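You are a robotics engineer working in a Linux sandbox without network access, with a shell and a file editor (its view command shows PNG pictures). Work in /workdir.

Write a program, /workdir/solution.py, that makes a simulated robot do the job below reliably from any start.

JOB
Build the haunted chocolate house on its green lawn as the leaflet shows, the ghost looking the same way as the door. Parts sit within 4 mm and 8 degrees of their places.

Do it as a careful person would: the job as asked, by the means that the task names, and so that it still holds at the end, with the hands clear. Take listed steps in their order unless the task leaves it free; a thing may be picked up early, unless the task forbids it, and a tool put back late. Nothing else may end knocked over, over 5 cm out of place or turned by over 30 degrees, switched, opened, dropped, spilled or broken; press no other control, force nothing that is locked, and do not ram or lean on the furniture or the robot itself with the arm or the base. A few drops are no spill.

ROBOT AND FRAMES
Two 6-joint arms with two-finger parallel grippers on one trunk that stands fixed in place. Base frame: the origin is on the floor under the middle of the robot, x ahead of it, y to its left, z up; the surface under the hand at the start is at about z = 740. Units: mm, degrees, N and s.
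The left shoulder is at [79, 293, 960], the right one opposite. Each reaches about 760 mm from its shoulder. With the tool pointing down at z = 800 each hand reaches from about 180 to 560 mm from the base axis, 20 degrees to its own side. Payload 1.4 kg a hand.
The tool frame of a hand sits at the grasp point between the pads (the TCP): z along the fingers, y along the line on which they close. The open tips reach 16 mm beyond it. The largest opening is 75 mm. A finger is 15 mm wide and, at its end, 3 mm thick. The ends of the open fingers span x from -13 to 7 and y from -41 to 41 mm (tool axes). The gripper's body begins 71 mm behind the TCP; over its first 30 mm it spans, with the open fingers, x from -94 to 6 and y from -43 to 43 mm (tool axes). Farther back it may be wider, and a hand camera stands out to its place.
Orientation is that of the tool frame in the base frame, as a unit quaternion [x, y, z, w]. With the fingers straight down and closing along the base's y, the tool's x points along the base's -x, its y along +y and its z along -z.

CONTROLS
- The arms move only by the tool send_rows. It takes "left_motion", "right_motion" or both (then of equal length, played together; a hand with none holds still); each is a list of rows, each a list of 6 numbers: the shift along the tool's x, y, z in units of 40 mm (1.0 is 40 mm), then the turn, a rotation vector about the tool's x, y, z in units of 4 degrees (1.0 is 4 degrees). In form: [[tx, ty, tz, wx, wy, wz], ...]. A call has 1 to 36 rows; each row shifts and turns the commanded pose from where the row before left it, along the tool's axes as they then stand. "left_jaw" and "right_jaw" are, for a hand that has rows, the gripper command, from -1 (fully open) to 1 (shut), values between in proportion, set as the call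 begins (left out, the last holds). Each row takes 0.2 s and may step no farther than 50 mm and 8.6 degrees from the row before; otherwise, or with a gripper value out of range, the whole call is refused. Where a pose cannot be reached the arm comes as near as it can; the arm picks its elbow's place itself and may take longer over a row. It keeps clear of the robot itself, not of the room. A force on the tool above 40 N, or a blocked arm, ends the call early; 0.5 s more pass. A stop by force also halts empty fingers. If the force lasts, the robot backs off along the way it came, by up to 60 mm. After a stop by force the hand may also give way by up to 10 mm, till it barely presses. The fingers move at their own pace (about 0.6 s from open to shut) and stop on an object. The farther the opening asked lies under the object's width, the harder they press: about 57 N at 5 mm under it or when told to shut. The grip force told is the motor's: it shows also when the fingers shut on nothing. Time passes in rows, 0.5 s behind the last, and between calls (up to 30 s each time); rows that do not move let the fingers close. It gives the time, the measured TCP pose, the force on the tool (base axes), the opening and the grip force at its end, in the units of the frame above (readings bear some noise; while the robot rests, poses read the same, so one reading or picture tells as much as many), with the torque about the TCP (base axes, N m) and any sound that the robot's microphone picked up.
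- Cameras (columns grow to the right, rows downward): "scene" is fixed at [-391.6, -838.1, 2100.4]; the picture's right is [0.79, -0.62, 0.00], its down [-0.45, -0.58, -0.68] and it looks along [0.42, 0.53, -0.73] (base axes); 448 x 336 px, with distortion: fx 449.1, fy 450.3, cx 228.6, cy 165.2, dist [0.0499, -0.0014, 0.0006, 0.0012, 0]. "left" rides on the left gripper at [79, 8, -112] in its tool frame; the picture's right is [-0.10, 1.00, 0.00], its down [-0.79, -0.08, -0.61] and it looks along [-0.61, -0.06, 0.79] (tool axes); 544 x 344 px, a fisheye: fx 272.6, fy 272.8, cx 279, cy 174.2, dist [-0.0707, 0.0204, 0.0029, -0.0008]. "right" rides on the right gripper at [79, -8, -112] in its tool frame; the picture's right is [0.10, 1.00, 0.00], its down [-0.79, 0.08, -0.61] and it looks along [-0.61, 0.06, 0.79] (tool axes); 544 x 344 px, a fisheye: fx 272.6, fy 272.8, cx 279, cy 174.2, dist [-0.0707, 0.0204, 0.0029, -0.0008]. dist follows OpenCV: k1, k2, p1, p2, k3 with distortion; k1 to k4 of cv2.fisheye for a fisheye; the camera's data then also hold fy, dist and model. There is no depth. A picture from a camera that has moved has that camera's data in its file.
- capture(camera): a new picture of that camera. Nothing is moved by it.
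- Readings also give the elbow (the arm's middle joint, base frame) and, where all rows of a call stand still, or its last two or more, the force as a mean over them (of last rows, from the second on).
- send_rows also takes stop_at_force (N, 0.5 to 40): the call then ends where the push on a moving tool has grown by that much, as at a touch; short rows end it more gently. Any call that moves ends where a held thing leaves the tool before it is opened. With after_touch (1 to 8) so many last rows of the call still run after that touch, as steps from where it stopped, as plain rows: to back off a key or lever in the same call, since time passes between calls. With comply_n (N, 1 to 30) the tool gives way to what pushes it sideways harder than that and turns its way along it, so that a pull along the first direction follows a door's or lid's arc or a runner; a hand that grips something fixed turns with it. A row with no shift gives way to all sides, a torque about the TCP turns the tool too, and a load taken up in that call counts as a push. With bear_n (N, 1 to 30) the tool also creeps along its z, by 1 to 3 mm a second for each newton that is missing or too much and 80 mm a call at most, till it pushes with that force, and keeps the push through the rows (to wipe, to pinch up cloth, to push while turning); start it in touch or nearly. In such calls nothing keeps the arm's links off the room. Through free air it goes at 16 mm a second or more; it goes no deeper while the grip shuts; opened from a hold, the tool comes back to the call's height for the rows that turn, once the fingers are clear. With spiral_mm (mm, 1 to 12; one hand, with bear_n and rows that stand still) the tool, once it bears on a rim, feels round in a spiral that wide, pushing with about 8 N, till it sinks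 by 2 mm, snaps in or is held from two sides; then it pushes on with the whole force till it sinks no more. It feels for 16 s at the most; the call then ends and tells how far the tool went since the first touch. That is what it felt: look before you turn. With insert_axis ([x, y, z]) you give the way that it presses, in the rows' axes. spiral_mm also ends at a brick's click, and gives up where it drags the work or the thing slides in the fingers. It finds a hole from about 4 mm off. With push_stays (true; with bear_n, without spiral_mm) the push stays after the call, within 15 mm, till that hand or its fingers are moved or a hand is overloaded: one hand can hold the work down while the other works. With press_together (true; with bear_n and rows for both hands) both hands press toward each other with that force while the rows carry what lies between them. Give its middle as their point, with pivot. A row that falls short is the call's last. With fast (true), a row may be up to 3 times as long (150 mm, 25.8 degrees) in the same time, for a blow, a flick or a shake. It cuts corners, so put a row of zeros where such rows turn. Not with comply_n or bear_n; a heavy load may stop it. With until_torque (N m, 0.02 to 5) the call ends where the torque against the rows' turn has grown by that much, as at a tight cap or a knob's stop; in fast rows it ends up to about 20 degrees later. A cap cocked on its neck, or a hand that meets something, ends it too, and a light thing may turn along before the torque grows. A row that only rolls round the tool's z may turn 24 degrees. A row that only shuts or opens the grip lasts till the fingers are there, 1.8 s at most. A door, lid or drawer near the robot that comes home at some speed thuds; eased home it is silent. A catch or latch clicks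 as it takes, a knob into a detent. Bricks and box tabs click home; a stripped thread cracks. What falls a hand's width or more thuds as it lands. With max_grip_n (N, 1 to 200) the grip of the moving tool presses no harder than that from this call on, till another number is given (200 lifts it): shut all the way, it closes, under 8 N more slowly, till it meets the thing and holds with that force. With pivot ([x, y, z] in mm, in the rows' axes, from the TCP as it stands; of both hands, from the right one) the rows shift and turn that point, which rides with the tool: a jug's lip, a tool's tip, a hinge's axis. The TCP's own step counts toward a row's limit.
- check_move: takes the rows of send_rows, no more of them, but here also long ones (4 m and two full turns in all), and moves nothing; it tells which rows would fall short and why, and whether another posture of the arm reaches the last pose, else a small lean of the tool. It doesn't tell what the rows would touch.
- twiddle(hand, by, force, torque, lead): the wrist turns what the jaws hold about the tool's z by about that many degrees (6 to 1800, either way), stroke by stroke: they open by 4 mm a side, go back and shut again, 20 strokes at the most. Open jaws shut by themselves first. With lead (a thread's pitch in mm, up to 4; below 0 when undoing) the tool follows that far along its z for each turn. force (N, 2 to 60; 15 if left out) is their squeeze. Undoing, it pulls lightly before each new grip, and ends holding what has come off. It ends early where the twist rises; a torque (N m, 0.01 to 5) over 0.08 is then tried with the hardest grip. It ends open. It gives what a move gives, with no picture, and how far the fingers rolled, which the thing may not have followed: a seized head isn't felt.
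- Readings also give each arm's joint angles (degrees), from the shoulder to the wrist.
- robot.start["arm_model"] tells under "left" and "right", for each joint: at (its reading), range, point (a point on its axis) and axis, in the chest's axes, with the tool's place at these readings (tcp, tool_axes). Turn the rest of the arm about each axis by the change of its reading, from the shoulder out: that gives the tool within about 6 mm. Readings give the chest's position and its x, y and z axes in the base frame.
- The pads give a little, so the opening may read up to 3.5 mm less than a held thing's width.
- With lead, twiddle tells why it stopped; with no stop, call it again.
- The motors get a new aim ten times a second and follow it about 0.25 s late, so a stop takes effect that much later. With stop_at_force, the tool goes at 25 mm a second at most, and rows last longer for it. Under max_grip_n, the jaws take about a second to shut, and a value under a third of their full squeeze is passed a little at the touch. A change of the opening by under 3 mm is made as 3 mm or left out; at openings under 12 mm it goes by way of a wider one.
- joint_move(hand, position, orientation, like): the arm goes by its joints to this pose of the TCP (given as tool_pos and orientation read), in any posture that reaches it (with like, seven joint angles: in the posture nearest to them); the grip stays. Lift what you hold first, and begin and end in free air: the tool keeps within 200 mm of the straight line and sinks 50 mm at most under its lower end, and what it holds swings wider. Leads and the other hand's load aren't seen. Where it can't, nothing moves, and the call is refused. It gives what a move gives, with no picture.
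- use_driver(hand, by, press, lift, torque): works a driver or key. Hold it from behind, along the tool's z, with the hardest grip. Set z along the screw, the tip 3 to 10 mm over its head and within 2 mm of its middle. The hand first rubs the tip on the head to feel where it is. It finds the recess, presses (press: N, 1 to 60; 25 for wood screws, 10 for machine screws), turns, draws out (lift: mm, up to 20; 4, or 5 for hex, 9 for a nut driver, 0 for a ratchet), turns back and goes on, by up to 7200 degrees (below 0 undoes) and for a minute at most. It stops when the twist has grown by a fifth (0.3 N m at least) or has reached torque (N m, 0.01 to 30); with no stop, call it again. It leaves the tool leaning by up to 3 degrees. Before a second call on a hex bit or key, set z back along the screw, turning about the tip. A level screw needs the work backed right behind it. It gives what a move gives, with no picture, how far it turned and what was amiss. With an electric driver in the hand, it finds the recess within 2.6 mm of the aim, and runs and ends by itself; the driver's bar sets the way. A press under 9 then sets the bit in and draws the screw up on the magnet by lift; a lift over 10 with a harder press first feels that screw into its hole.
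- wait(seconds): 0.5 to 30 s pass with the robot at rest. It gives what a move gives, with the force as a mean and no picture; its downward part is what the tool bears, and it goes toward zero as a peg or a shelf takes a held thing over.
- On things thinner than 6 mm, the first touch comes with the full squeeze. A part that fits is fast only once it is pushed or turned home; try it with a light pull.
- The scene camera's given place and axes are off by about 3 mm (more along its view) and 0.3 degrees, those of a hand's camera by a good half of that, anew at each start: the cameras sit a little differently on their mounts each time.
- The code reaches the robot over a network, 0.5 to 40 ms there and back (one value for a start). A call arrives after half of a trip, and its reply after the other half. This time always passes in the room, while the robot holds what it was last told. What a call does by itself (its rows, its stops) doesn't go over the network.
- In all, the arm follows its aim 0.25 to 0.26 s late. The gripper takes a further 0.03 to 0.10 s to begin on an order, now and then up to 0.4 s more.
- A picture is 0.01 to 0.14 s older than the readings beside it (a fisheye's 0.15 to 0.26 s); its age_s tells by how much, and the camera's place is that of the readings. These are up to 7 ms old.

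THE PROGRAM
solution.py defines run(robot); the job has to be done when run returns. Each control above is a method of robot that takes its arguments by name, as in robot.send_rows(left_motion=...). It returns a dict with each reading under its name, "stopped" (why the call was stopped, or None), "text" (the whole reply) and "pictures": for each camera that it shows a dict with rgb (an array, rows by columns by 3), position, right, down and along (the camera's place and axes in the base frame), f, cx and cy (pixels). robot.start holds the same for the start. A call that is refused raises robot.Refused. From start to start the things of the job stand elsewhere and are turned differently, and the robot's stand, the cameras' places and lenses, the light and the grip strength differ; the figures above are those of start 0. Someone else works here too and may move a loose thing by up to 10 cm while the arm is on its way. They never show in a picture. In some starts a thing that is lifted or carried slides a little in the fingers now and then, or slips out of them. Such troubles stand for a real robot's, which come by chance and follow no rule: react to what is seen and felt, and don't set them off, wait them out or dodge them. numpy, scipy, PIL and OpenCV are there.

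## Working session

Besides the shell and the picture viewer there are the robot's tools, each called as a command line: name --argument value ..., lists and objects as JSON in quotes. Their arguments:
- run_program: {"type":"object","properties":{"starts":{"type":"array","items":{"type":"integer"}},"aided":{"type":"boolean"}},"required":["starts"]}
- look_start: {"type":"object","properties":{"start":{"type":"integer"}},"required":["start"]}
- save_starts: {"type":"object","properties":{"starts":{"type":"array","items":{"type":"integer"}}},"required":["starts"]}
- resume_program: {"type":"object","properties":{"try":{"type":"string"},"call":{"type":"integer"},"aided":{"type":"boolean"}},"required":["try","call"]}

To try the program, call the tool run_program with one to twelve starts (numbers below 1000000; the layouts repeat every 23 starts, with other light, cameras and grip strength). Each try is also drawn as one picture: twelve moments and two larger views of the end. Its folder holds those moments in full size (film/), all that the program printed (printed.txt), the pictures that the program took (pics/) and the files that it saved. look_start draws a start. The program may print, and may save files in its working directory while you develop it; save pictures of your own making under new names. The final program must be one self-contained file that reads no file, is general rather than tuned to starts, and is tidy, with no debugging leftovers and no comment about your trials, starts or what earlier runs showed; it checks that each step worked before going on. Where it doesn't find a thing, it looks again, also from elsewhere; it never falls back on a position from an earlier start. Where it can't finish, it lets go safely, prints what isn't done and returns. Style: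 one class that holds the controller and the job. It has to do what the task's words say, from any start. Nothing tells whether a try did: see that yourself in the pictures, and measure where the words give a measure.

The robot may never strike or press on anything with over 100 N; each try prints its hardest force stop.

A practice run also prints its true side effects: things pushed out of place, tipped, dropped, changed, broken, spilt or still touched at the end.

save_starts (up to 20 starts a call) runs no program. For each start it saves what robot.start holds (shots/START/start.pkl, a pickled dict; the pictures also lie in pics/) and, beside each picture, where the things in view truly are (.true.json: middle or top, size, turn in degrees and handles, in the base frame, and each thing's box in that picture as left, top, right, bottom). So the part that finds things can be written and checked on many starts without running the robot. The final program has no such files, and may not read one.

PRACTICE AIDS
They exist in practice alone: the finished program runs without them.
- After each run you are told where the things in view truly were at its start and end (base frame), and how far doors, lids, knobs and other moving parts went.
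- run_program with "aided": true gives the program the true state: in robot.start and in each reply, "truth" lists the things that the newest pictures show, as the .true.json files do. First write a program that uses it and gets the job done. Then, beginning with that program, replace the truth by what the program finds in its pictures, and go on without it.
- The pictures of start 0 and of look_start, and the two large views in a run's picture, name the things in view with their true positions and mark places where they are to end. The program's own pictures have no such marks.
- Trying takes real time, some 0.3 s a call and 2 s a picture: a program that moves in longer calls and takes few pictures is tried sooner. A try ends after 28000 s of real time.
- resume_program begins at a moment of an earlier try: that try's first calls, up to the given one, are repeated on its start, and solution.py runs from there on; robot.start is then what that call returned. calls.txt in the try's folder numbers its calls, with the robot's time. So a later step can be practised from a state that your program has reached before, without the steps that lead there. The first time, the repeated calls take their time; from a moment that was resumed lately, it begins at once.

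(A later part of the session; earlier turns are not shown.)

View /tmp/m.png

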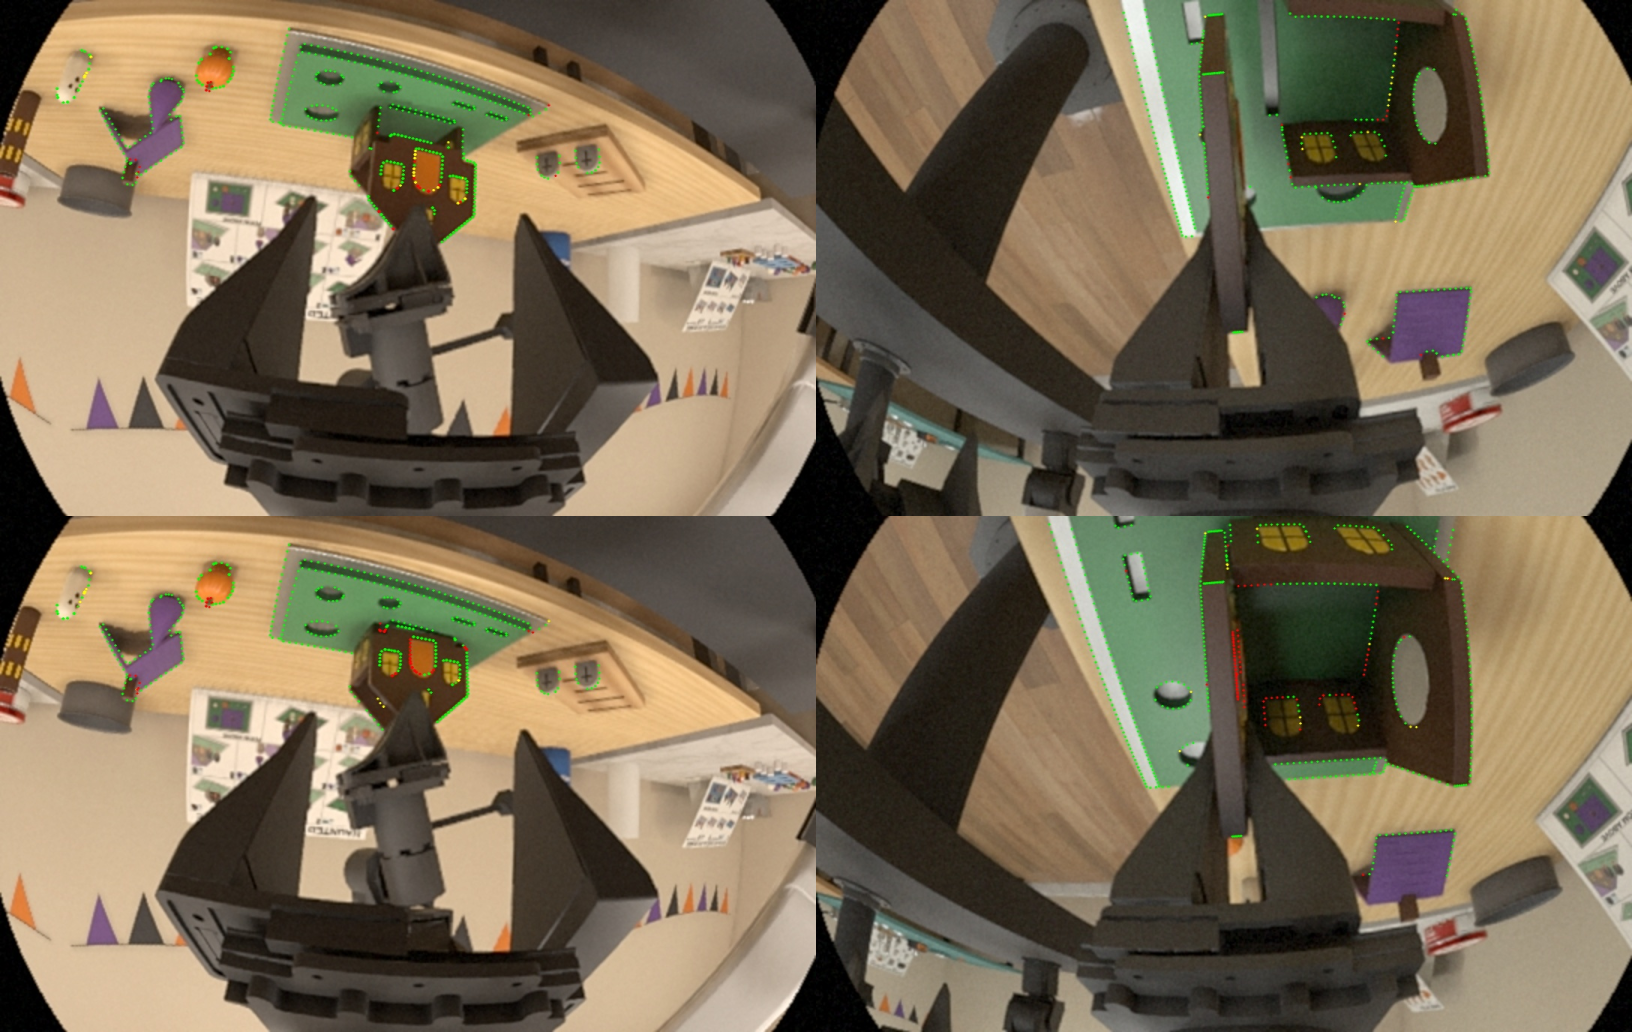

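```bash
cd /workdir && export OMP_NUM_THREADS=1 OPENBLAS_NUM_THREADS=1; python - <<'EOF'
import cv2,numpy as np
def crop(n,x,y,h,s):
    im=cv2.imread(f'/workdir/runs/031_start80/ov{n}.jpg')
    return cv2.resize(im[max(0,y-h):y+h,x-h:x+h],(s,s),interpolation=cv2.INTER_CUBIC)
a=[crop(197,560,230,110,500),crop(205,550,200,110,500),crop(226,550,200,110,500)]
b=[crop(198,560,200,200,500),crop(206,560,220,220,500),crop(227,560,220,220,500)]
cv2.imwrite('/tmp/m.png',np.vstack([np.hstack(a),np.hstack(b)]))
EOF
ls runs/031_start80/pics | sed -n 100,112p; cat rp.py | head -60
```

```text
181_left.png
184_left.json
184_left.png
191_right.json
191_right.png
192_left.json
192_left.png
195_right.json
195_right.png
196_left.json
196_left.png
199_right.json
199_right.png
# replay the estimation of insertions: rp.py KIND4 RUN...   env MODE
from lk import *
import re
Dev.say=lambda *a:None
H={'side':32,'moon':59,'door':59,'tomb':22,'towe':59,'spir':32,'ghos':29,'pump':23}
class RR:
    Refused=ValueError
    def __init__(s,run):
        s.start=pickle.load(open('shots/19/start.pkl','rb'));s.log={c[0]:c for c in pickle.load(open(f'runs/{run}/calls.pkl','rb'))}
        caps=[n for n,c in s.log.items() if c[1]=='capture'];s.files=dict(zip(caps,pics(run)[-len(caps):]))
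    def capture(s,camera):
        s.n+=1;c=s.log[s.n];assert c[2]['camera']==camera
        d=json.load(open(s.files[s.n][:-4]+'.json'));d['rgb']=np.array(Image.open(s.files[s.n]).convert('RGB'))
        return dict(c[3],pictures={camera:d})
kind=sys.argv[1];E=[]
for run in sys.argv[2:]:
    r=RR(run)
    for ck in sorted(glob.glob(f'runs/{run}/ck*_watch.pkl')):
        b=Dev(Proxy(r));b.resume(ck);b.checkpoint=lambda t:None;b.look=lambda a,trusting=False:Builder.look(b,a,trusting)
        arm=b.holder();th=arm.held
        if th.kind[:4]!=kind: continue
        if th.kind[:4]==kind and len(E)>int(os.environ.get('MAX',999)): continue
        r.n=b.robot.n;b.robot=r;base=th.base;b.watcher=b.arms[OTHER[arm.hand]];out=[];count=0;first=True
        while count<int(os.environ.get('N',14)):
            c=r.log.get(r.n+1)
            if not c: break
            if c[1]=='capture':
                want=[b.watcher.hand,arm.hand] if b.watcher else [arm.hand]
                if [r.log[r.n+1+k][2].get('camera') for k in range(len(want))]!=want: break
                if first and os.environ.get('J'): b.loosen(th,b.slack(th))
                b.resting=True;b.look_holding(arm);count+=1;first=False
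                T=r.log[r.n][3]['truth'];ts=sorted([t for t in T if kind in t['name']],key=lambda t:length(t['centre']-b.place(th)[:3,3]-[0,0,H[kind]]))
                la=[t for t in T if 'lawn' in t['name']]
                if ts and la:
                    est=apply(between(b.lawn.pose,b.place(th)),np.array([0,0,H[kind]]))[0]
                    tr=apply(np.linalg.inv(shift(*la[0]['centre'][:2],TABLE)@turn(Z,la[0]['yaw'])),np.array(ts[0]['centre'],float))[0]
                    out.append(est-tr)
            else:
                r.n+=1
                if not first and c[1]=='send_rows' and (arm.hand+'_motion' not in c[2] or arm.hand+'_jaw' in c[2] or len(c[2][arm.hand+'_motion'])>20): break
                b.take_readings(c[3])
                if not first and c[1]=='send_rows' and len(c[2][arm.hand+'_motion']) in (13,10):
                    b.loosen(arm.tool,spread(*JOLT*float(os.environ.get('J',0))));b.nudged(base)
        out=np.array(out)
        if len(out): E+=list(out);print(run[4:],os.path.basename(ck)[2:5],'y',out[:,1].round(0).astype(int),'z',out[:,2].round(0).astype(int),'tilt %.1f'%as_step(th.pose@arm.grasp.pose)[4],flush=True)
E=np.array(E);print('rms',np.sqrt((E**2).mean(0)).round(2),'>2:',(abs(E)>2).mean(0).round(2),len(E))
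```

View /tmp/m.png

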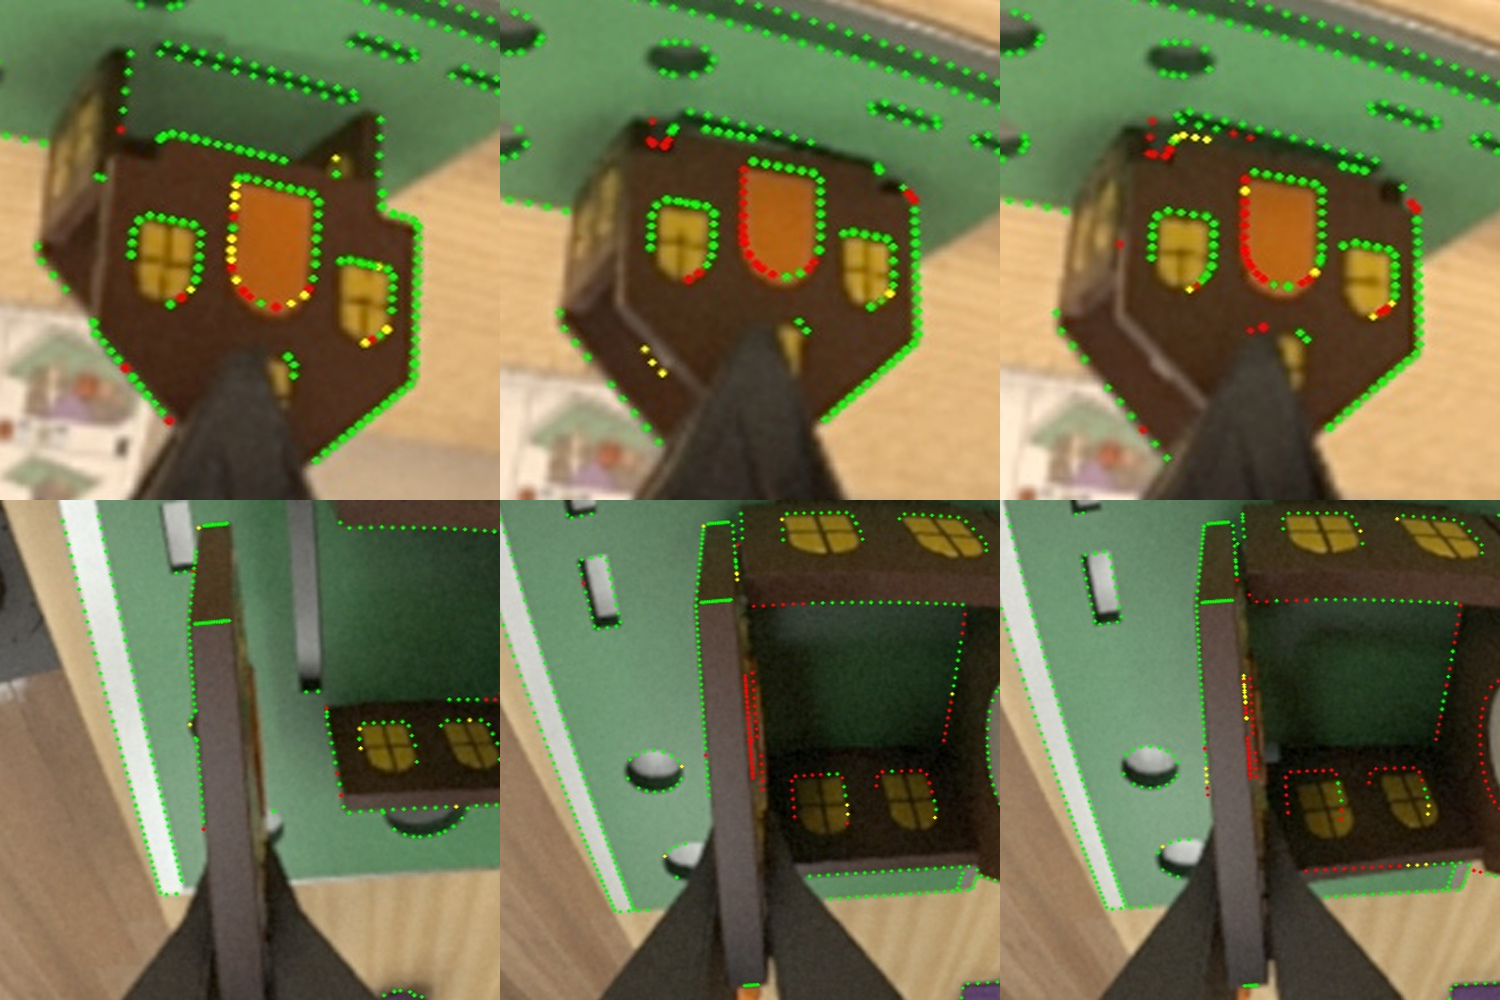

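```bash
cd /workdir && export OMP_NUM_THREADS=1 OPENBLAS_NUM_THREADS=1; cat lk.py | head -30; cat > a.py <<'EOF'
from lk import *
import glob
Dev.say=lambda *a:None
out=[]
for run in ['031_start80','031_start72','031_start78','031_start77','031_start74','031_start81','031_start75','031_start79']:
    got={}
    for ck in sorted(glob.glob(f'runs/{run}/ck*_look.pkl'))[8:110]:
        n=int(os.path.basename(ck)[2:].split('_')[0])
        try: b,arm,pic=load(run,n)[:3]
        except Exception as e: print(e);break
        g=next(t for t in b.things if t.kind=='door gable')
        if not b.known(g): continue
        pose=between(b.place(arm.camera),b.place(g));eye=np.linalg.inv(pose)[:3,3]-[0,0,30];d=length(eye)
        px=to_pixels(pic,apply(pose,np.array([0,0,45.])))[0]
        if not(60<px[0]<484 and 60<px[1]<230): continue
        for side in (1,-1):
            sc=side*eye[1]/d/d*(1+b.in_hand(g))
            if sc>got.get(side,(0,))[0]: got[side]=(sc,pic['rgb'],px,d)
    for side in (1,-1):
        if side in got:
            _,rgb,px,d=got[side];h=int(272*75/d);x,y=px.astype(int)
            out.append(cv2.resize(np.pad(rgb,((99,99),(99,99),(0,0)))[y-h+99:y+h+99,x-h+99:x+h+99],(330,330),interpolation=cv2.INTER_CUBIC))
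        else: out.append(np.zeros((330,330,3),np.uint8))
im=np.vstack([np.hstack(out[k:k+4]) for k in range(0,16,4)])
cv2.imwrite('/tmp/m.png',(255*(im[:,:,::-1]/255.)**.7).astype(np.uint8))
EOF
python a.py
```

```text
# offline replay of one look: python3 lk.py RUN N [x0 y0 x1 y1 scale]
import pickle,sys,json,glob
src=''.join(open(f'src/{f}.py').read() for f in ('p1','p2','p3','p4','dev'))
open('/tmp/sol_lk.py','w').write(src); exec(compile(src,'/tmp/sol_lk.py','exec'))
from PIL import Image
def pics(run): return sorted(glob.glob(f'runs/{run}/pics/*.png'),key=lambda f:int(os.path.basename(f).split('_')[0]))
def picture(run,n):
    log=pickle.load(open(f'runs/{run}/calls.pkl','rb'))
    caps=[c for c in log if c[1]=='capture']
    k=[c[0] for c in caps].index(n); cam=caps[k][2]['camera']
    files=pics(run)
    files=files[len(files)-len(caps):]
    d=json.load(open(files[k][:-4]+'.json')); d['rgb']=np.array(Image.open(files[k]).convert('RGB'))
    last=[c for c in log if c[0]<n and c[1]!='capture']
    return cam,d,(last[-1][3] if last else None),caps[k][3]
class R:
    Refused=ValueError
    def __init__(s,run,n):
        s.cam,s.pic,s.last,s.cap=picture(run,n)
        s.start=pickle.load(open('shots/19/start.pkl','rb'))
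    def capture(s,camera): return dict(s.cap,pictures={camera:s.pic})
def load(run,n):
    r=R(run,n);b=Dev(Proxy(r));b.resume(f'runs/{run}/ck{n:03d}_look.pkl');b.robot.n=n-1;b.reply=r.last or b.reply;b.checkpoint=lambda t:None
    return b,b.arms[r.cam]
if __name__=='__main__':
    run,n=sys.argv[1],int(sys.argv[2]);b,arm=load(run,n)
    os.chdir('/tmp');view=b.look(arm)
    a=[int(v) for v in sys.argv[3:]] or [0,0,544,344,2]
    k=a[4];im=draw(view,k)[a[1]*k:a[3]*k,a[0]*k:a[2]*k]
    if len(sys.argv)>3:
not enough values to unpack (expected 3, got 2)
not enough values to unpack (expected 3, got 2)
not enough values to unpack (expected 3, got 2)
not enough values to unpack (expected 3, got 2)
not enough values to unpack (expected 3, got 2)
not enough values to unpack (expected 3, got 2)
not enough values to unpack (expected 3, got 2)
not enough values to unpack (expected 3, got 2)
```

```bash
cd /workdir && export OMP_NUM_THREADS=1 OPENBLAS_NUM_THREADS=1; sed -i 's/try: b,arm,pic=load(run,n)\[:3\]/try: b,arm=load(run,n);pic=b.robot.r.pic/; s/\[8:110\]/[8:110:2]/' a.py && time python a.py
```

```text
real	1m30.036s
user	1m29.124s
sys	0m0.532s
```

View /tmp/m.png

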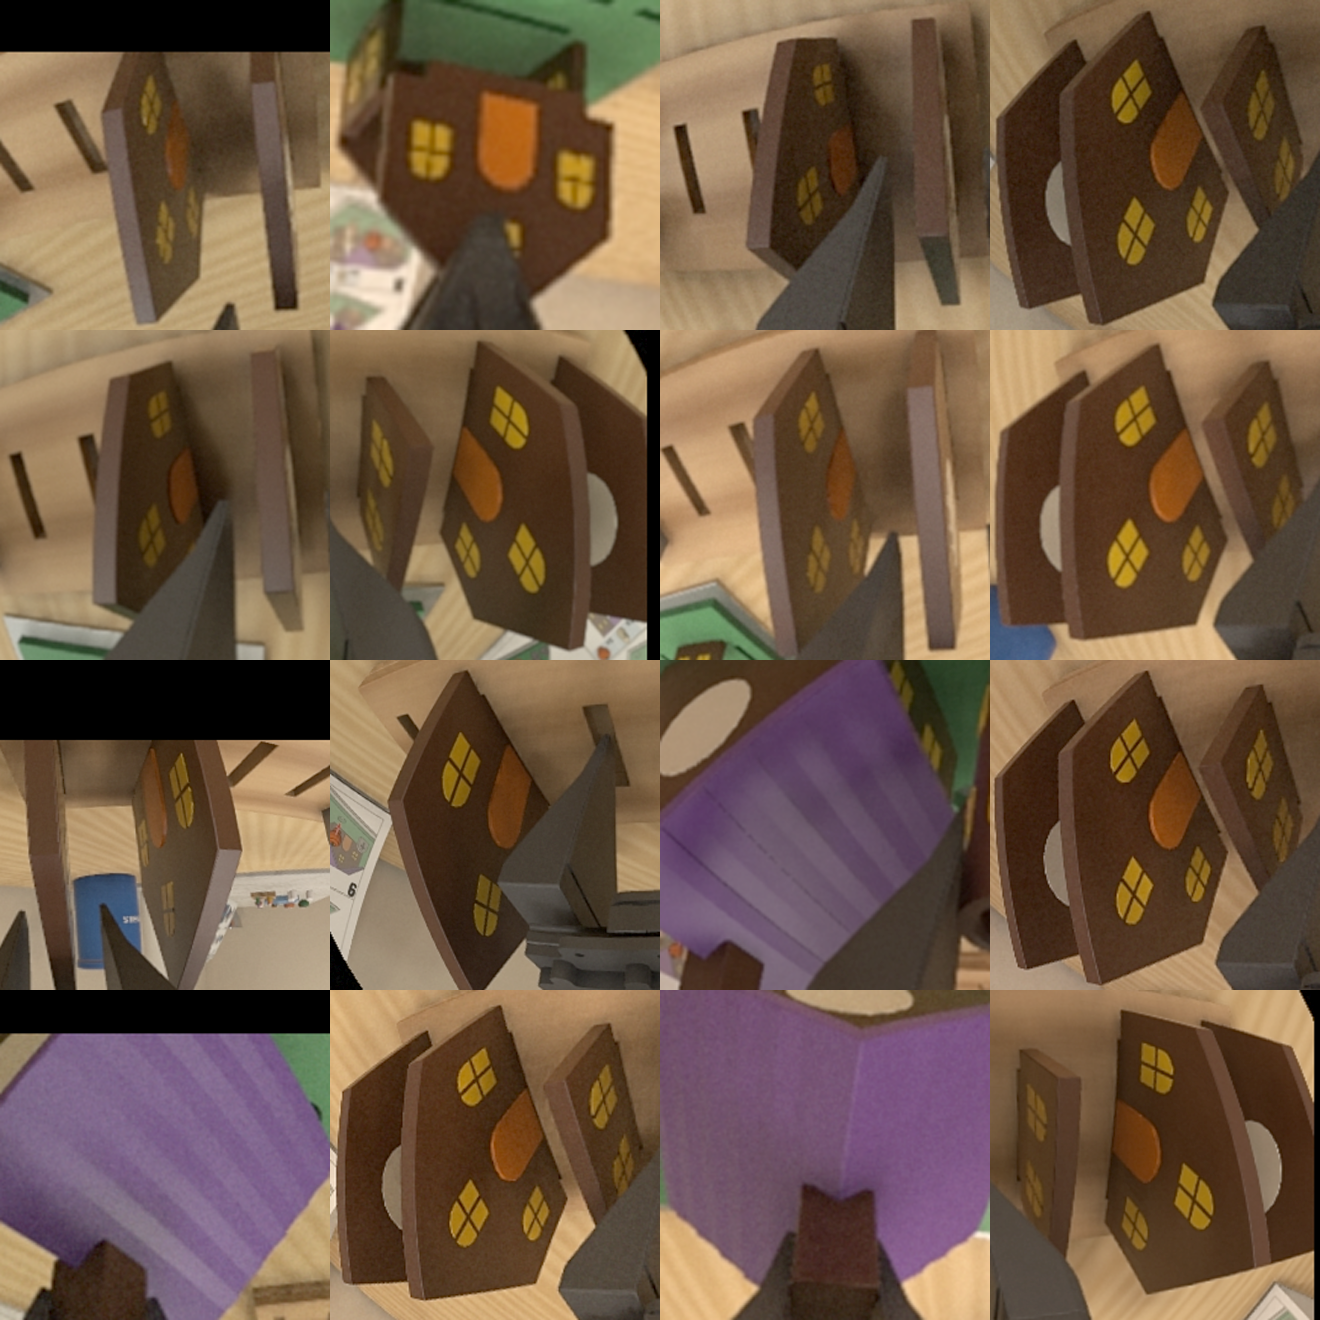

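```bash
cd /workdir && export OMP_NUM_THREADS=1 OPENBLAS_NUM_THREADS=1; awk -F'[][ ]+' '$2>=455 && $2<=530' runs/031_start74/log.txt | cut -c1-170 | grep -v "play\|in hand" | head -60; python - <<'EOF'
import pickle
log=pickle.load(open('/workdir/runs/031_start74/calls.pkl','rb'))
for c in log:
    if 460<=c[0]<=530 and c[1]=='capture':
        T=[(t['centre'],t['tilt']) for t in c[3]['truth'] if 'tomb' in t['name'] and t['centre'][0]>505]
        if T: print(c[0],T)
    if c[0]==469: print(c[3]['text'][:400])
EOF
```

```text
[456 640.6]   look r lawn:50/8 tomb:100/3 tomb:100/7 roof:90/88 towe:75/12 spir:100/23 pump:72/18 3.0s
[456 640.6]   inspected spir:100/23
[456 640.6] PLACED spire [-0.3 -0.2 -1.  -0.7 -0.5  0.1] True
[456 640.6]    truth purple spire [ 79.6  31.6 147. ] -81.0 [855.0, 920.0]
[456 640.6] TAKE tombstone left lean 24 [ 0.  0. 36.] w 30 gap 54.0    cost 9.0
[460 650.5]   look l lawn:96/93 tomb:100/16 tomb:100/8 moon:50/2 pump:82/34 3.2s
[463 653.5]   look l lawn:93/56 tomb:94/18 tomb:100/11 pump:92/37 3.1s
[466 656.4]   look l tomb:96/25 tomb:100/14 pump:87/38 2.9s
[469 662.8] STOP left [0.9, 0.4, -0.8] [-28.7, 23.1, 0.0, 78.2, 49.3, 70.1, 103.2] stopped in row 6 (left hand): the held thing left the tool; the commanded pose is now t
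[469 662.8] FIND tombstone True 0 [540.  458.6]
[472 668.3]   look l lawn:91/100 !tomb:24/25 tomb:96/26 moon:92/25 roof:100/34 towe:83/18 spir:100/32 pump:95/39 4.0s
[475 672.8]   look l !tomb:25/16 tomb:91/22 3.5s
[478 678.0]   look l lawn:92/112 !tomb:27/26 tomb:100/26 moon:94/31 roof:96/85 towe:85/13 spir:100/5 ghos:92/12 pump:84/31 3.1s
[478 678.0]   colours tombstone 0.00 [710.3 563.9 842.6]
[482 687.7]   look r lawn:84/57 !tomb:31/26 ghos:100/31 3.9s
[482 687.7]   colours tombstone 0.00 [671.7 507.7 789.4]
[485 693.1]   look r !tomb:31/26 ghos:100/12 3.6s
[485 693.1]   colours tombstone 0.01 [ 820.7 -456.3  760.2]
[488 698.6]   look r lawn:99/105 !tomb:31/26 side:100/1 door:68/28 roof:75/4 ghos:93/30 3.6s
[488 698.6]   colours tombstone 0.01 [ 753.3 -452.2  788.3]
[491 703.9]   look r lawn:97/154 !tomb:31/26 door:92/64 roof:95/79 towe:75/8 ghos:96/25 3.3s
[491 703.9]   colours tombstone 0.03 [264.8 626.5 762.1]
[494 709.2]   look r lawn:82/176 !tomb:31/26 door:78/106 roof:90/153 towe:76/17 spir:77/13 2.8s
[494 709.2]   colours tombstone 0.03 [280.3 575.1 768.1]
[498 720.6]   look l lawn:94/163 !tomb:31/26 tomb:100/13 side:62/39 door:50/6 moon:75/4 roof:77/115 towe:67/3 ghos:82/22 pump:81/21 3.5s
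[498 720.6]   colours tombstone 0.08 [268.3 469.2 760.4]
[501 726.7]   look l lawn:81/36 !tomb:31/26 moon:92/12 roof:96/24 towe:75/12 spir:100/9 pump:97/35 2.2s
[501 726.7]   colours tombstone 0.00 [671.2 603.8 755.8]
[504 732.0]   look l lawn:96/78 !tomb:31/26 tomb:92/26 moon:88/8 roof:100/22 towe:74/19 spir:100/28 2.1s
[504 732.0]   colours tombstone -0.00 [657.1 587.  768.6]
[508 741.6]   look r !tomb:31/26 ghos:100/13 3.3s
[508 741.6]   colours tombstone 0.00 [639.7 547.7 762. ]
[511 747.1]   look r lawn:99/100 !tomb:31/26 side:0/3 door:70/40 roof:72/25 towe:60/10 spir:94/17 2.1s
[511 747.1]   colours tombstone 0.03 [ 474.9 -447.9  822. ]
[514 752.9]   look r lawn:80/83 !tomb:31/26 side:33/12 door:61/33 moon:75/4 roof:88/86 spir:100/14 2.5s
[514 752.9]   colours tombstone 0.03 [ 546.7 -463.5  790.4]
[517 758.5]   look r lawn:86/130 !tomb:31/26 door:66/50 roof:82/34 towe:75/16 spir:100/38 ghos:100/37 2.6s
[517 758.5]   colours tombstone 0.04 [ 570.7 -465.5  788.1]
[521 770.2]   look l lawn:98/177 !tomb:31/26 moon:94/36 roof:89/146 towe:71/21 spir:100/21 2.4s
[521 770.2]   colours tombstone 0.00 [783.7  91.7 762. ]
[524 776.0]   look l lawn:85/67 !tomb:31/26 moon:100/12 roof:93/99 towe:100/8 spir:100/15 pump:97/30 2.2s
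[524 776.0]   colours tombstone 0.00 [796.5 141.4 786.9]
[527 782.3]   look l lawn:83/93 !tomb:31/26 tomb:100/20 side:50/10 moon:94/17 roof:95/107 towe:85/13 spir:96/26 pump:91/33 3.4s
[527 782.3]   colours tombstone 0.01 [793.  146.1 792.4]
[530 787.8]   look l lawn:85/136 !tomb:31/26 tomb:100/27 moon:77/31 roof:90/94 towe:95/20 spir:95/21 ghos:80/15 pump:85/34 2.2s
[530 787.8]   colours tombstone 0.02 [ 774.6 -133.5  829.6]
[530 787.8] FIND tombstone False 0 [540.  458.6]
460 [([525.0, 494.0, 770.0], 0)]
463 [([525.0, 494.0, 770.0], 0)]
466 [([525.0, 494.0, 770.0], 0)]
t: 662.8
left_tool_pos: [536.4, 450.9, 1030.6]
left_orientation: [0.852, -0.428, 0.284, -0.098]
left_contact_force: [0.9, 0.4, -0.8]
left_wrist_torque: [-0.02, -0.04, 0.0]
left_finger_gap: 8.6
left_grip_force: 0.0
left_joint angles: [-28.7, 23.1, 0.0, 78.2, 49.3, 70.1, 103.2]
left_elbow: [167.9, 359.0, 1203.1]
right_tool_pos: [150.7, -433.0, 991.3]
right_orientation: [0.463, 0.886, 0.0, -0.001]
ri
472 [([700.0, 629.0, 744.0], 90)]
475 [([700.0, 629.0, 744.0], 90)]
478 [([700.0, 629.0, 744.0], 90)]
482 [([700.0, 629.0, 744.0], 90)]
485 [([700.0, 629.0, 744.0], 90)]
488 [([700.0, 629.0, 744.0], 90)]
491 [([700.0, 629.0, 744.0], 90)]
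494 [([700.0, 629.0, 744.0], 90)]
498 [([700.0, 629.0, 744.0], 90)]
501 [([700.0, 629.0, 744.0], 90)]
504 [([700.0, 629.0, 744.0], 90)]
508 [([700.0, 629.0, 744.0], 90)]
511 [([700.0, 629.0, 744.0], 90)]
514 [([700.0, 629.0, 744.0], 90)]
517 [([700.0, 629.0, 744.0], 90)]
521 [([700.0, 629.0, 744.0], 90)]
524 [([700.0, 629.0, 744.0], 90)]
527 [([700.0, 629.0, 744.0], 90)]
530 [([700.0, 629.0, 744.0], 90)]
```

```bash
cd /workdir && export OMP_NUM_THREADS=1 OPENBLAS_NUM_THREADS=1; grep -n "TAKE\|PLACED\|Trouble\|STOP\|INSERT\|DRAG\|WATCH\|watch" runs/031_start76/log.txt | cut -d: -f2- | awk -F'[][ ]+' '$2>=440 || /Trouble/' | cut -c1-150 | head -50; awk -F'[][ ]+' '$2>=470 && $2<=512' runs/031_start76/log.txt | cut -c1-150 | grep -v "look r"
```

```text
[458 602.3] PLACED tombstone [-0.   0.3 -0.   1.  -0.  -0.1] True
[458 602.3] TAKE tombstone left lean -16 [ 0.  0. 47.] w 8 gap 32.0    cost 10.6
[471 628.7]   watch from 348 side 0.91 up 0.40 10.9s
[474 629.7] INSERT tombstone
[511 665.4] STOP left [1.1, -0.6, -0.1] [8.7, 65.5, 0.0, 43.8, 61.9, 90.6, 6.1] None
Trouble: a pose is out of reach
[515 680.7]   watch from 348 side 0.91 up 0.39 8.8s
[518 681.7] INSERT tombstone
[551 714.6] STOP left [-1.4, 0.0, 0.0] [8.7, 70.4, 0.0, 33.5, 69.2, 90.6, 5.5] None
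Trouble: a pose is out of reach
[555 729.8]   watch from 347 side 0.92 up 0.38 9.4s
[558 730.8] INSERT tombstone
[619 786.5] STOP left [-0.9, -0.5, -0.1] [8.5, 69.9, 0.0, 36.3, 66.5, 90.6, 5.7] None
Trouble: a pose is out of reach
[623 802.3]   watch from 349 side 0.91 up 0.39 8.9s
[626 803.4] INSERT tombstone
Trouble: the tombstone did not go in
[755 943.1]   watch from 349 side 0.92 up 0.39 9.4s
[758 944.1] INSERT tombstone
[832 1015.8] STOP left [2.6, -0.8, 2.7] [8.6, 67.0, 0.0, 41.8, 62.7, 90.2, 5.0] None
Trouble: a pose is out of reach
[836 1030.9]   watch from 350 side 0.92 up 0.39 10.5s
[839 1031.9] INSERT tombstone
[880 1066.1] STOP left [0.0, 0.6, 1.1] [8.6, 70.1, 0.0, 35.6, 66.8, 90.5, 5.9] None
Trouble: a pose is out of reach
[884 1081.7]   watch from 348 side 0.92 up 0.39 9.8s
[887 1082.7] INSERT tombstone
[961 1152.8] STOP left [-0.1, -0.8, -0.1] [8.6, 65.6, 0.0, 44.7, 60.1, 90.5, 5.9] None
Trouble: a pose is out of reach
[965 1167.9]   watch from 350 side 0.92 up 0.38 8.8s
[968 1169.0] INSERT tombstone
[1095 1293.4] PLACED tombstone [-0.3 -0.   0.8  0.4 -0.2  0. ] True
[1095 1293.4] TAKE pumpkin right lean -8 [ 0.  0. 31.] w 39.5 gap 63.5    cost 6.3
[1122 1330.6] TAKE pumpkin left lean 8 [ 0.  0. 31.] w 39.5 gap 63.5    cost 7.7
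[1136 1367.9]   watch from 348 side 0.55 up 0.50 8.7s
[1139 1369.0] INSERT pumpkin
[1164 1396.5] PLACED pumpkin [-0.1  0.   0.4 -0.2 -0.1 -0.2] True
[1164 1396.5] TAKE ghost left lean -32 [ 0.  0. 33.] w 31 gap 55.0    cost 7.8
[1178 1432.6]   watch from 440 side 0.66 up 0.39 7.7s
[1181 1433.6] INSERT ghost
[1206 1464.5] PLACED ghost [ 0.2  0.1  0.9 -0.5  0.3 -0.2] True
[470 623.3]   play l 15 gap 7.0 lag [ 0.8 -1.1 -0.7] [-0.3 -0.1 -0.3] F [0.3, -0.1, 0.2] 
[471 628.7]   play r 24 gap 75.0 lag [-0.5  2.6  5.3] [ 0.5  0.  -0. ] F [-3.3, -1.1, -0.5] 
[471 628.7]   watch from 348 side 0.91 up 0.40 10.9s
[473 629.7]     in hand [ 1.2  0.  -1.4 -0.   2.7 -0. ]
[474 629.7]   look l lawn:100/69 tomb:100/13 tomb:64/33 door:88/51 roof:96/111 3.2s
[474 629.7]     in hand [ 2.   0.2 -0.9 -0.2  1.9  0.1]
[474 629.7] INSERT tombstone
[475 632.8]   play l 10 gap 7.0 lag [ 0.6  0.5 -0. ] [-0.1 -0.  -0. ] F [-1.6, 0.3, -0.1] 
[477 633.8]     in hand [ 2.1  0.2 -0.9 -0.2  1.6  0.1] to seat [  2.2   0.3  16.2   0.1 -10.7  -0. ]
[478 633.8]   look l lawn:100/86 tomb:100/27 tomb:94/34 door:71/75 roof:97/107 3.1s
[478 633.8]     in hand [ 2.5  0.2 -1.  -0.4  1.3  0.1] to seat [  2.6   1.1  15.9  -0.2 -10.5  -0. ]
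[479 635.7]   play l 4 gap 7.0 lag [ 0.4 -0.8  1. ] [-0.2 -0.4 -0. ] F [-0.9, -0.4, -0.4] 
[481 636.8]     in hand [ 2.4  0.2 -1.  -0.4  1.4  0. ] to seat [  1.4   0.   17.6  -0.1 -10.8   0.1]
[482 636.8]   look l lawn:99/85 tomb:100/27 tomb:80/35 door:74/69 roof:98/107 3.1s
[482 636.8]     in hand [ 2.4  0.2 -1.1 -0.4  1.4 -0.1] to seat [  1.6   0.5  17.5  -0.2 -10.8   0.1]
[483 640.5]   play l 13 gap 7.0 lag [-1.1 -0.  -0.1] [-0.1  0.3  0.5] F [-0.6, 0.5, 2.2] 
[485 641.5]     in hand [ 2.4  0.2 -1.  -0.4  1.4 -0.1] to seat [  3.6  -0.4   8.7  -0.1 -11.3  -0.4]
[486 641.5]   look l lawn:98/83 tomb:100/28 tomb:72/43 door:69/90 roof:97/104 3.0s
[486 641.5]     in hand [ 2.4  0.2 -1.1 -0.4  1.2 -0.2] to seat [  3.1  -1.    8.5  -0.1 -11.1  -0.1]
[487 645.2]   play l 13 gap 7.0 lag [ 5.8 -0.4 10.1] [ 0.3 -1.4  0.1] F [-1.2, 0.3, 13.7] 
[489 646.2]     in hand [ 2.4  0.2 -1.  -0.4  1.1 -0.2] to seat [-9.8 -0.4  7.6  0.4  1.6 -0.2]
[490 646.2]   look l lawn:91/104 tomb:100/19 tomb:97/30 door:79/102 roof:64/83 4.8s
[490 646.2]     in hand [ 2.4  0.2 -0.8 -0.4  1.3 -0.2] to seat [-9.9 -0.2  9.   0.3  1.4 -0.1]
[491 649.6]   play l 10 gap 7.0 lag [ 7.8 -1.2 13. ] [ 0.1 -2.1  0.1] F [-1.0, 1.1, 18.2] 
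[493 650.6]     in hand [ 2.4  0.2 -0.8 -0.4  1.1 -0.2] to seat [-10.3   0.7   8.    0.    2.3  -0.1]
[494 650.6]   look l lawn:88/104 tomb:100/21 tomb:94/31 door:78/104 roof:55/85 3.0s
[494 650.6]     in hand [ 2.4  0.2 -0.7 -0.4  1.3 -0.2] to seat [-10.4   0.1   8.6  -0.    2.1  -0.1]
[495 652.5]   play l 3 gap 7.0 lag [ 1.4 -0.4  2.7] [ 0.   0.1 -0. ] F [-1.8, 1.1, 3.7] 
[496 654.2]   play l 6 gap 7.0 lag [-0.7  0.4 -1.8] [-0.2  0.4  0. ] F [0.5, 0.4, 0.2] 
[498 655.2]     in hand [ 2.6  0.2 -0.4 -0.4  2.2 -0.1] to seat [-9.1  1.8 18.3 -0.2  0.6 -0.2]
[499 655.2]   look l lawn:97/99 tomb:100/18 tomb:91/32 door:77/92 roof:92/92 1.7s
[499 655.2]     in hand [ 2.5  0.2 -1.2 -0.4  1.  -0.3] to seat [-8.8  0.  16.6 -0.2  1.9 -0.1]
[500 658.7]   play l 12 gap 7.0 lag [ 0.9 -0.6 -0.7] [-0.  -0.1  0.1] F [-2.9, 1.0, 0.0] 
[502 659.8]     in hand [ 2.5  0.2 -1.2 -0.4  0.9 -0.3] to seat [  2.    1.   16.3   0.  -10.9  -0.1]
[503 659.8]   look l lawn:99/85 tomb:100/27 tomb:81/36 door:75/77 roof:97/110 2.1s
[503 659.8]     in hand [ 2.6  0.2 -1.2 -0.4  0.7 -0.4] to seat [  2.4   2.2  16.    0.  -10.7  -0.1]
[504 661.5]   play l 3 gap 7.0 lag [0.3 0.2 0.8] [ 0.  -0.1  0. ] F [-1.6, 0.6, 0.4] 
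[506 662.5]     in hand [ 2.6  0.2 -1.3 -0.4  0.7 -0.3] to seat [  1.9  -0.5  17.4   0.1 -10.9  -0. ]
[507 662.5]   look l lawn:98/85 tomb:100/27 tomb:86/36 door:68/76 roof:97/107 2.1s
[507 662.5]     in hand [ 3.1  0.3 -2.1 -0.6  1.6 -0.3] to seat [  3.6  -0.   18.3  -0.2 -11.9  -0. ]
[508 664.4]   play l 4 gap 7.0 lag [-2.2 -0.4 -3. ] [ 0.   0.5 -0.1] F [2.1, -0.1, -0.6] 
[510 665.4]     in hand [ 3.1  0.3 -2.1 -0.6  1.6 -0.3] to seat [  4.6   0.1  13.8   0.1 -11.6   0.1]
[511 665.4]   look l lawn:95/83 tomb:100/28 tomb:91/45 door:70/84 roof:96/106 2.7s
[511 665.4]     in hand [ 4.   0.3 -1.5 -0.3 -3.4 -0.5] to seat [ 1.5  0.4 11.9  0.3 -6.8  0.1]
[511 665.4] STOP left [1.1, -0.6, -0.1] [8.7, 65.5, 0.0, 43.8, 61.9, 90.6, 6.1] None
[512 668.2]   play l 8 gap 7.0 lag [2.2 0.9 2.1] [-0.  -0.5  0.1] F [-1.8, 0.0, -0.3] 
```

```bash
cd /workdir && export OMP_NUM_THREADS=1 OPENBLAS_NUM_THREADS=1; cat zo.py | head -20; python zo.py 110 031_start76:485,489,493,510,1089,1092 ; awk -F'[][ ]+' '$2>=968 && $2<=1095' runs/031_start76/log.txt | grep "play l 1[03]" | cut -c1-120 | tail -12; python tw.py 031_start76 470 1100 roof | awk 'NR%3==1' | head
```

```text
# zoom on the held thing: zo.py HALF RUN:n,n  (overlay of last fit)
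from lk import *
Dev.say=lambda *a:None
half=int(sys.argv[1]);ims=[]
for spec in sys.argv[2:]:
  run,ns=spec.split(':')
  for n in map(int,ns.split(',')):
    b,arm=load(run,n);b.resting=True;th=b.holder().held;seat=lambda:as_step(between(b.place(b.aim[0])@b.aim[1],b.place(th)))
    s0=seat();view=Builder.look(b,arm,trusting=arm is not b.watcher and bool(os.environ.get('TR')));print(n,s0,seat(),th.support,th.shown)
    c=to_pixels(view.lens,apply(between(b.place(arm.camera),b.place(th)),th.shape.middle*[1,1,.6]))[0].astype(int);k=round(220/half)
    view.fits=[f for f in view.fits if th.number in f[0].owner][-1:]+[f for f in view.fits if b.lawn.number in f[0].owner][-1:]
    im=np.pad(draw(view,k),((half*k,half*k),(half*k,half*k),(0,0)))[c[1]*k:(c[1]+2*half)*k,c[0]*k:(c[0]+2*half)*k];ims.append(cv2.resize(im,(440,440)))
c=min(len(ims),3);ims+=[ims[0]*0]*(-len(ims)%c)
cv2.imwrite('/tmp/m.png',np.vstack([np.hstack(ims[k:k+c]) for k in range(0,len(ims),c)]))
485 [  3.4  -0.3   8.6  -0.1 -11.3  -0.4] [  3.6  -0.4   8.7  -0.1 -11.3  -0.4] 0.0 0
489 [-7.6  0.4  6.9  0.4  1.5 -0.2] [-9.8 -0.4  7.6  0.4  1.6 -0.2] 0.75 16
493 [-9.8  1.   8.   0.   2.1 -0.1] [-10.3   0.7   8.    0.    2.3  -0.1] 0.7777777777777778 18
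510 [  4.6   0.1  13.7   0.1 -11.6   0.1] [  4.6   0.1  13.8   0.1 -11.6   0.1] 0.0 0
[969 1172.0]   play l 10 gap 7.0 lag [ 1.7 -0.3  2.2] [-0.1 -0.3 -0. ] F [-1.6, 0.2, 0.6] 
[985 1184.8]   play l 13 gap 7.0 lag [ 1.1  0.8 -0.6] [-0.1 -0.1 -0.2] F [3.2, -1.1, -0.6] 
[989 1189.5]   play l 13 gap 7.0 lag [ 9.3 -0.7 10.8] [ 0.3 -2.2 -0.3] F [0.4, 1.0, 13.4] 
[993 1193.6]   play l 10 gap 7.0 lag [10.  -0.7 13.9] [-0.4 -2.5 -0.3] F [0.6, 1.3, 17.6] 
[1022 1219.4]   play l 13 gap 7.0 lag [1.1 1.2 0.1] [-0.2 -0.1  0.1] F [3.4, 0.3, 0.2] 
[1026 1224.1]   play l 13 gap 7.0 lag [ 8.7 -0.8 10.6] [ 0.4 -1.6  0.1] F [-0.9, 0.3, 13.9] 
[1030 1228.3]   play l 10 gap 7.0 lag [ 9.3  0.5 12.9] [ 0.1 -2.2 -0.1] F [-2.7, 0.1, 17.0] 
[1055 1251.0]   play l 13 gap 7.0 lag [-1.5  0.  -1. ] [-0.1  0.3  0.3] F [1.3, -0.3, 1.8] 
[1076 1268.6]   play l 13 gap 7.0 lag [0.3 0.7 0.8] [ 0.  -0.3 -0.1] F [-1.2, 0.9, -0.4] 
[1080 1273.4]   play l 13 gap 7.0 lag [-0.3 -0.2  3. ] [ 0.3  0.1 -0.1] F [0.6, -0.5, 5.7] 
473 ([-25.2, 21.7], 66.0, -180, 0)
720 ([-26.2, 21.7], 66.0, -180, 0)
807 ([-25.2, 21.7], 66.0, -180, 0)
914 ([-25.2, 22.7], 66.0, -180, 0)Traceback (most recent call last):
  File "/workdir/zo.py", line 8, in <module>
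    b,arm=load(run,n);b.resting=True;th=b.holder().held;seat=lambda:as_step(between(b.place(b.aim[0])@b.aim[1],b.place(th)))
          ~~~~^^^^^^^
  File "/workdir/lk.py", line 23, in load
    r=R(run,n);b=Dev(Proxy(r));b.resume(f'runs/{run}/ck{n:03d}_look.pkl');b.robot.n=n-1;b.reply=r.last or b.reply;b.checkpoint=lambda t:None
  File "/workdir/lk.py", line 19, in __init__
    s.cam,s.pic,s.last,s.cap=picture(run,n)
                             ~~~~~~~^^^^^^^
  File "/workdir/lk.py", line 10, in picture
    k=[c[0] for c in caps].index(n); cam=caps[k][2]['camera']
ValueError: 1089 is not in list
```

View /tmp/m.png

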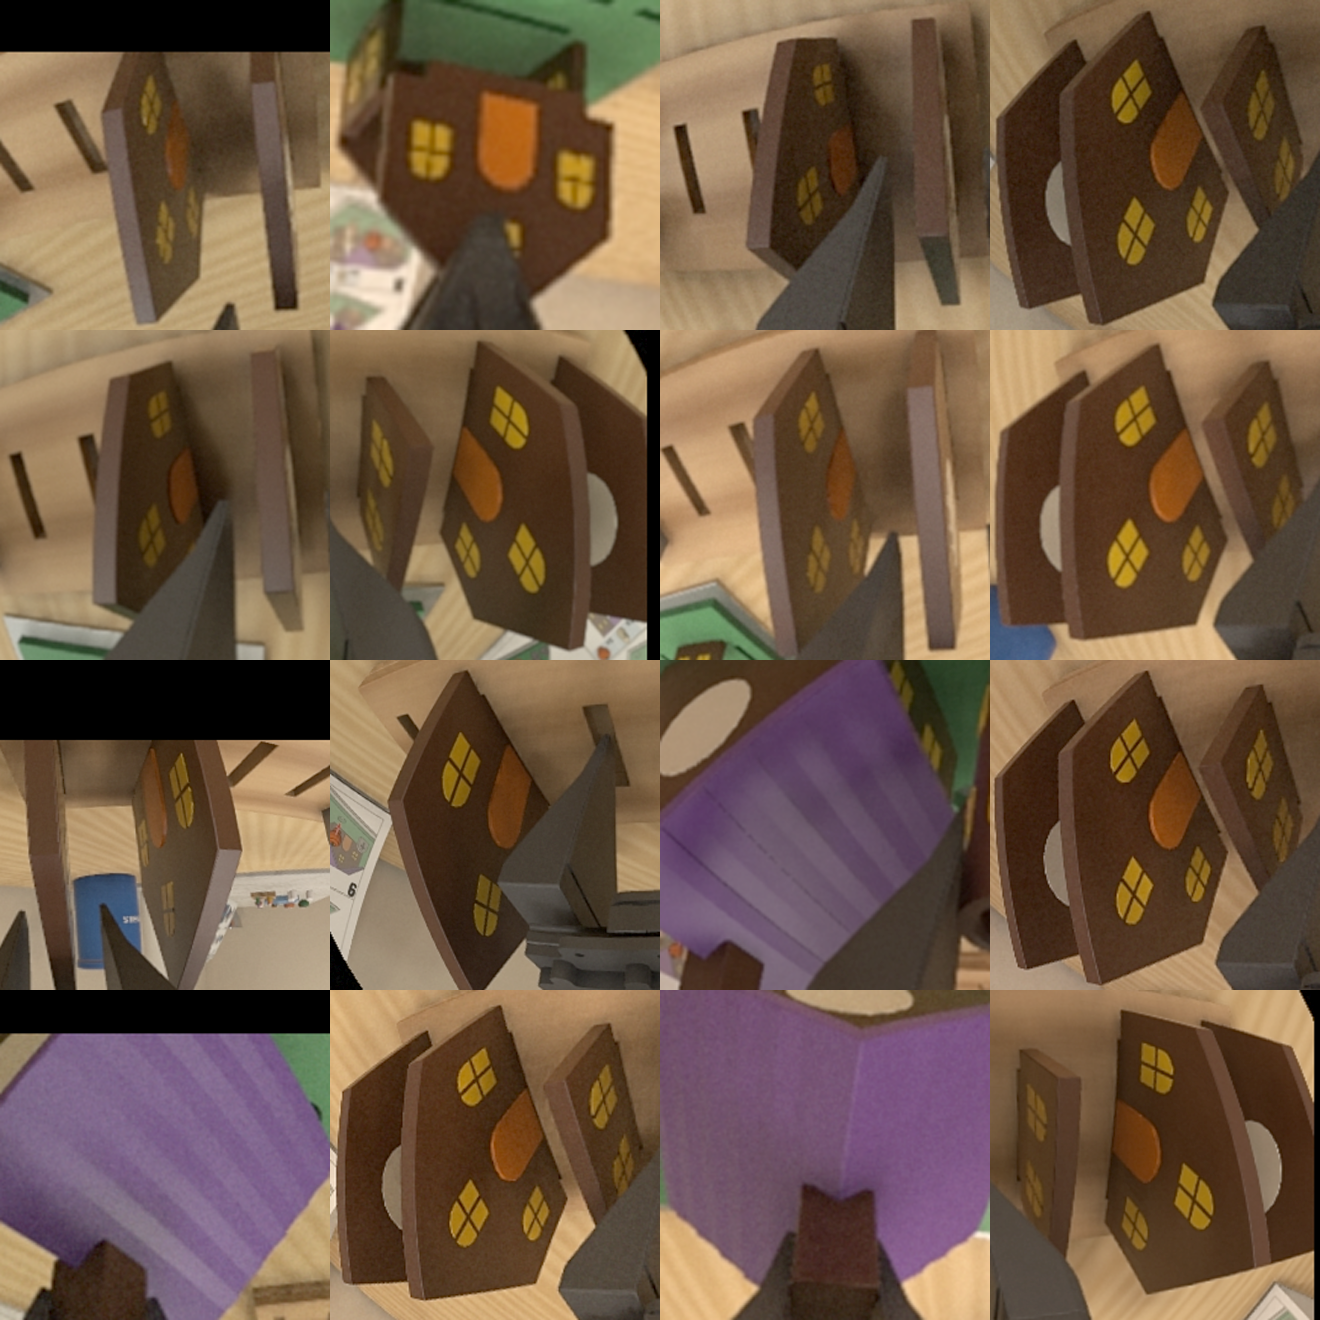

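```bash
cd /workdir && export OMP_NUM_THREADS=1 OPENBLAS_NUM_THREADS=1; python - <<'EOF'
import cv2,numpy as np
ims=[cv2.imread(f'/workdir/runs/031_start76/ov{n}.jpg') for n in (485,486,489,490)]
ims=[cv2.resize(i,None,fx=0.65,fy=0.65,interpolation=cv2.INTER_AREA) for i in ims]
cv2.imwrite('/tmp/m.png',np.vstack([np.hstack(ims[:2]),np.hstack(ims[2:])]))
import pickle
log=pickle.load(open('/workdir/runs/031_start76/calls.pkl','rb'))
for c in log:
    if c[0] in (482,486,490,494,1079,1083): print(c[0],[(t['centre'],t['tilt'],t['yaw']) for t in c[3]['truth'] if 'tomb' in t['name'] or 'lawn' in t['name']])
EOF
```

```text
482 [([447.0, 171.0, 748.0], 0, 177.0), ([504.0, 227.0, 768.0], 0, -4.0), ([549.0, 224.0, 785.0], 9, 177.0)]
486 [([447.0, 171.0, 748.0], 0, 177.0), ([504.0, 227.0, 768.0], 0, -4.0), ([548.0, 226.0, 776.0], 10, 177.0)]
490 [([447.0, 171.0, 748.0], 0, 177.0), ([504.0, 227.0, 768.0], 0, -4.0), ([555.0, 225.0, 778.0], 3, 177.0)]
494 [([447.0, 171.0, 748.0], 0, 177.0), ([504.0, 227.0, 768.0], 0, -4.0), ([555.0, 225.0, 777.0], 4, 177.0)]
1079 [([448.0, 171.0, 748.0], 0, 177.0), ([505.0, 227.0, 768.0], 0, -4.0), ([550.0, 224.0, 777.0], 9, 176.0)]
1083 [([448.0, 171.0, 748.0], 0, 177.0), ([505.0, 227.0, 768.0], 0, -4.0), ([547.0, 225.0, 768.0], 2, 176.0)]
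```

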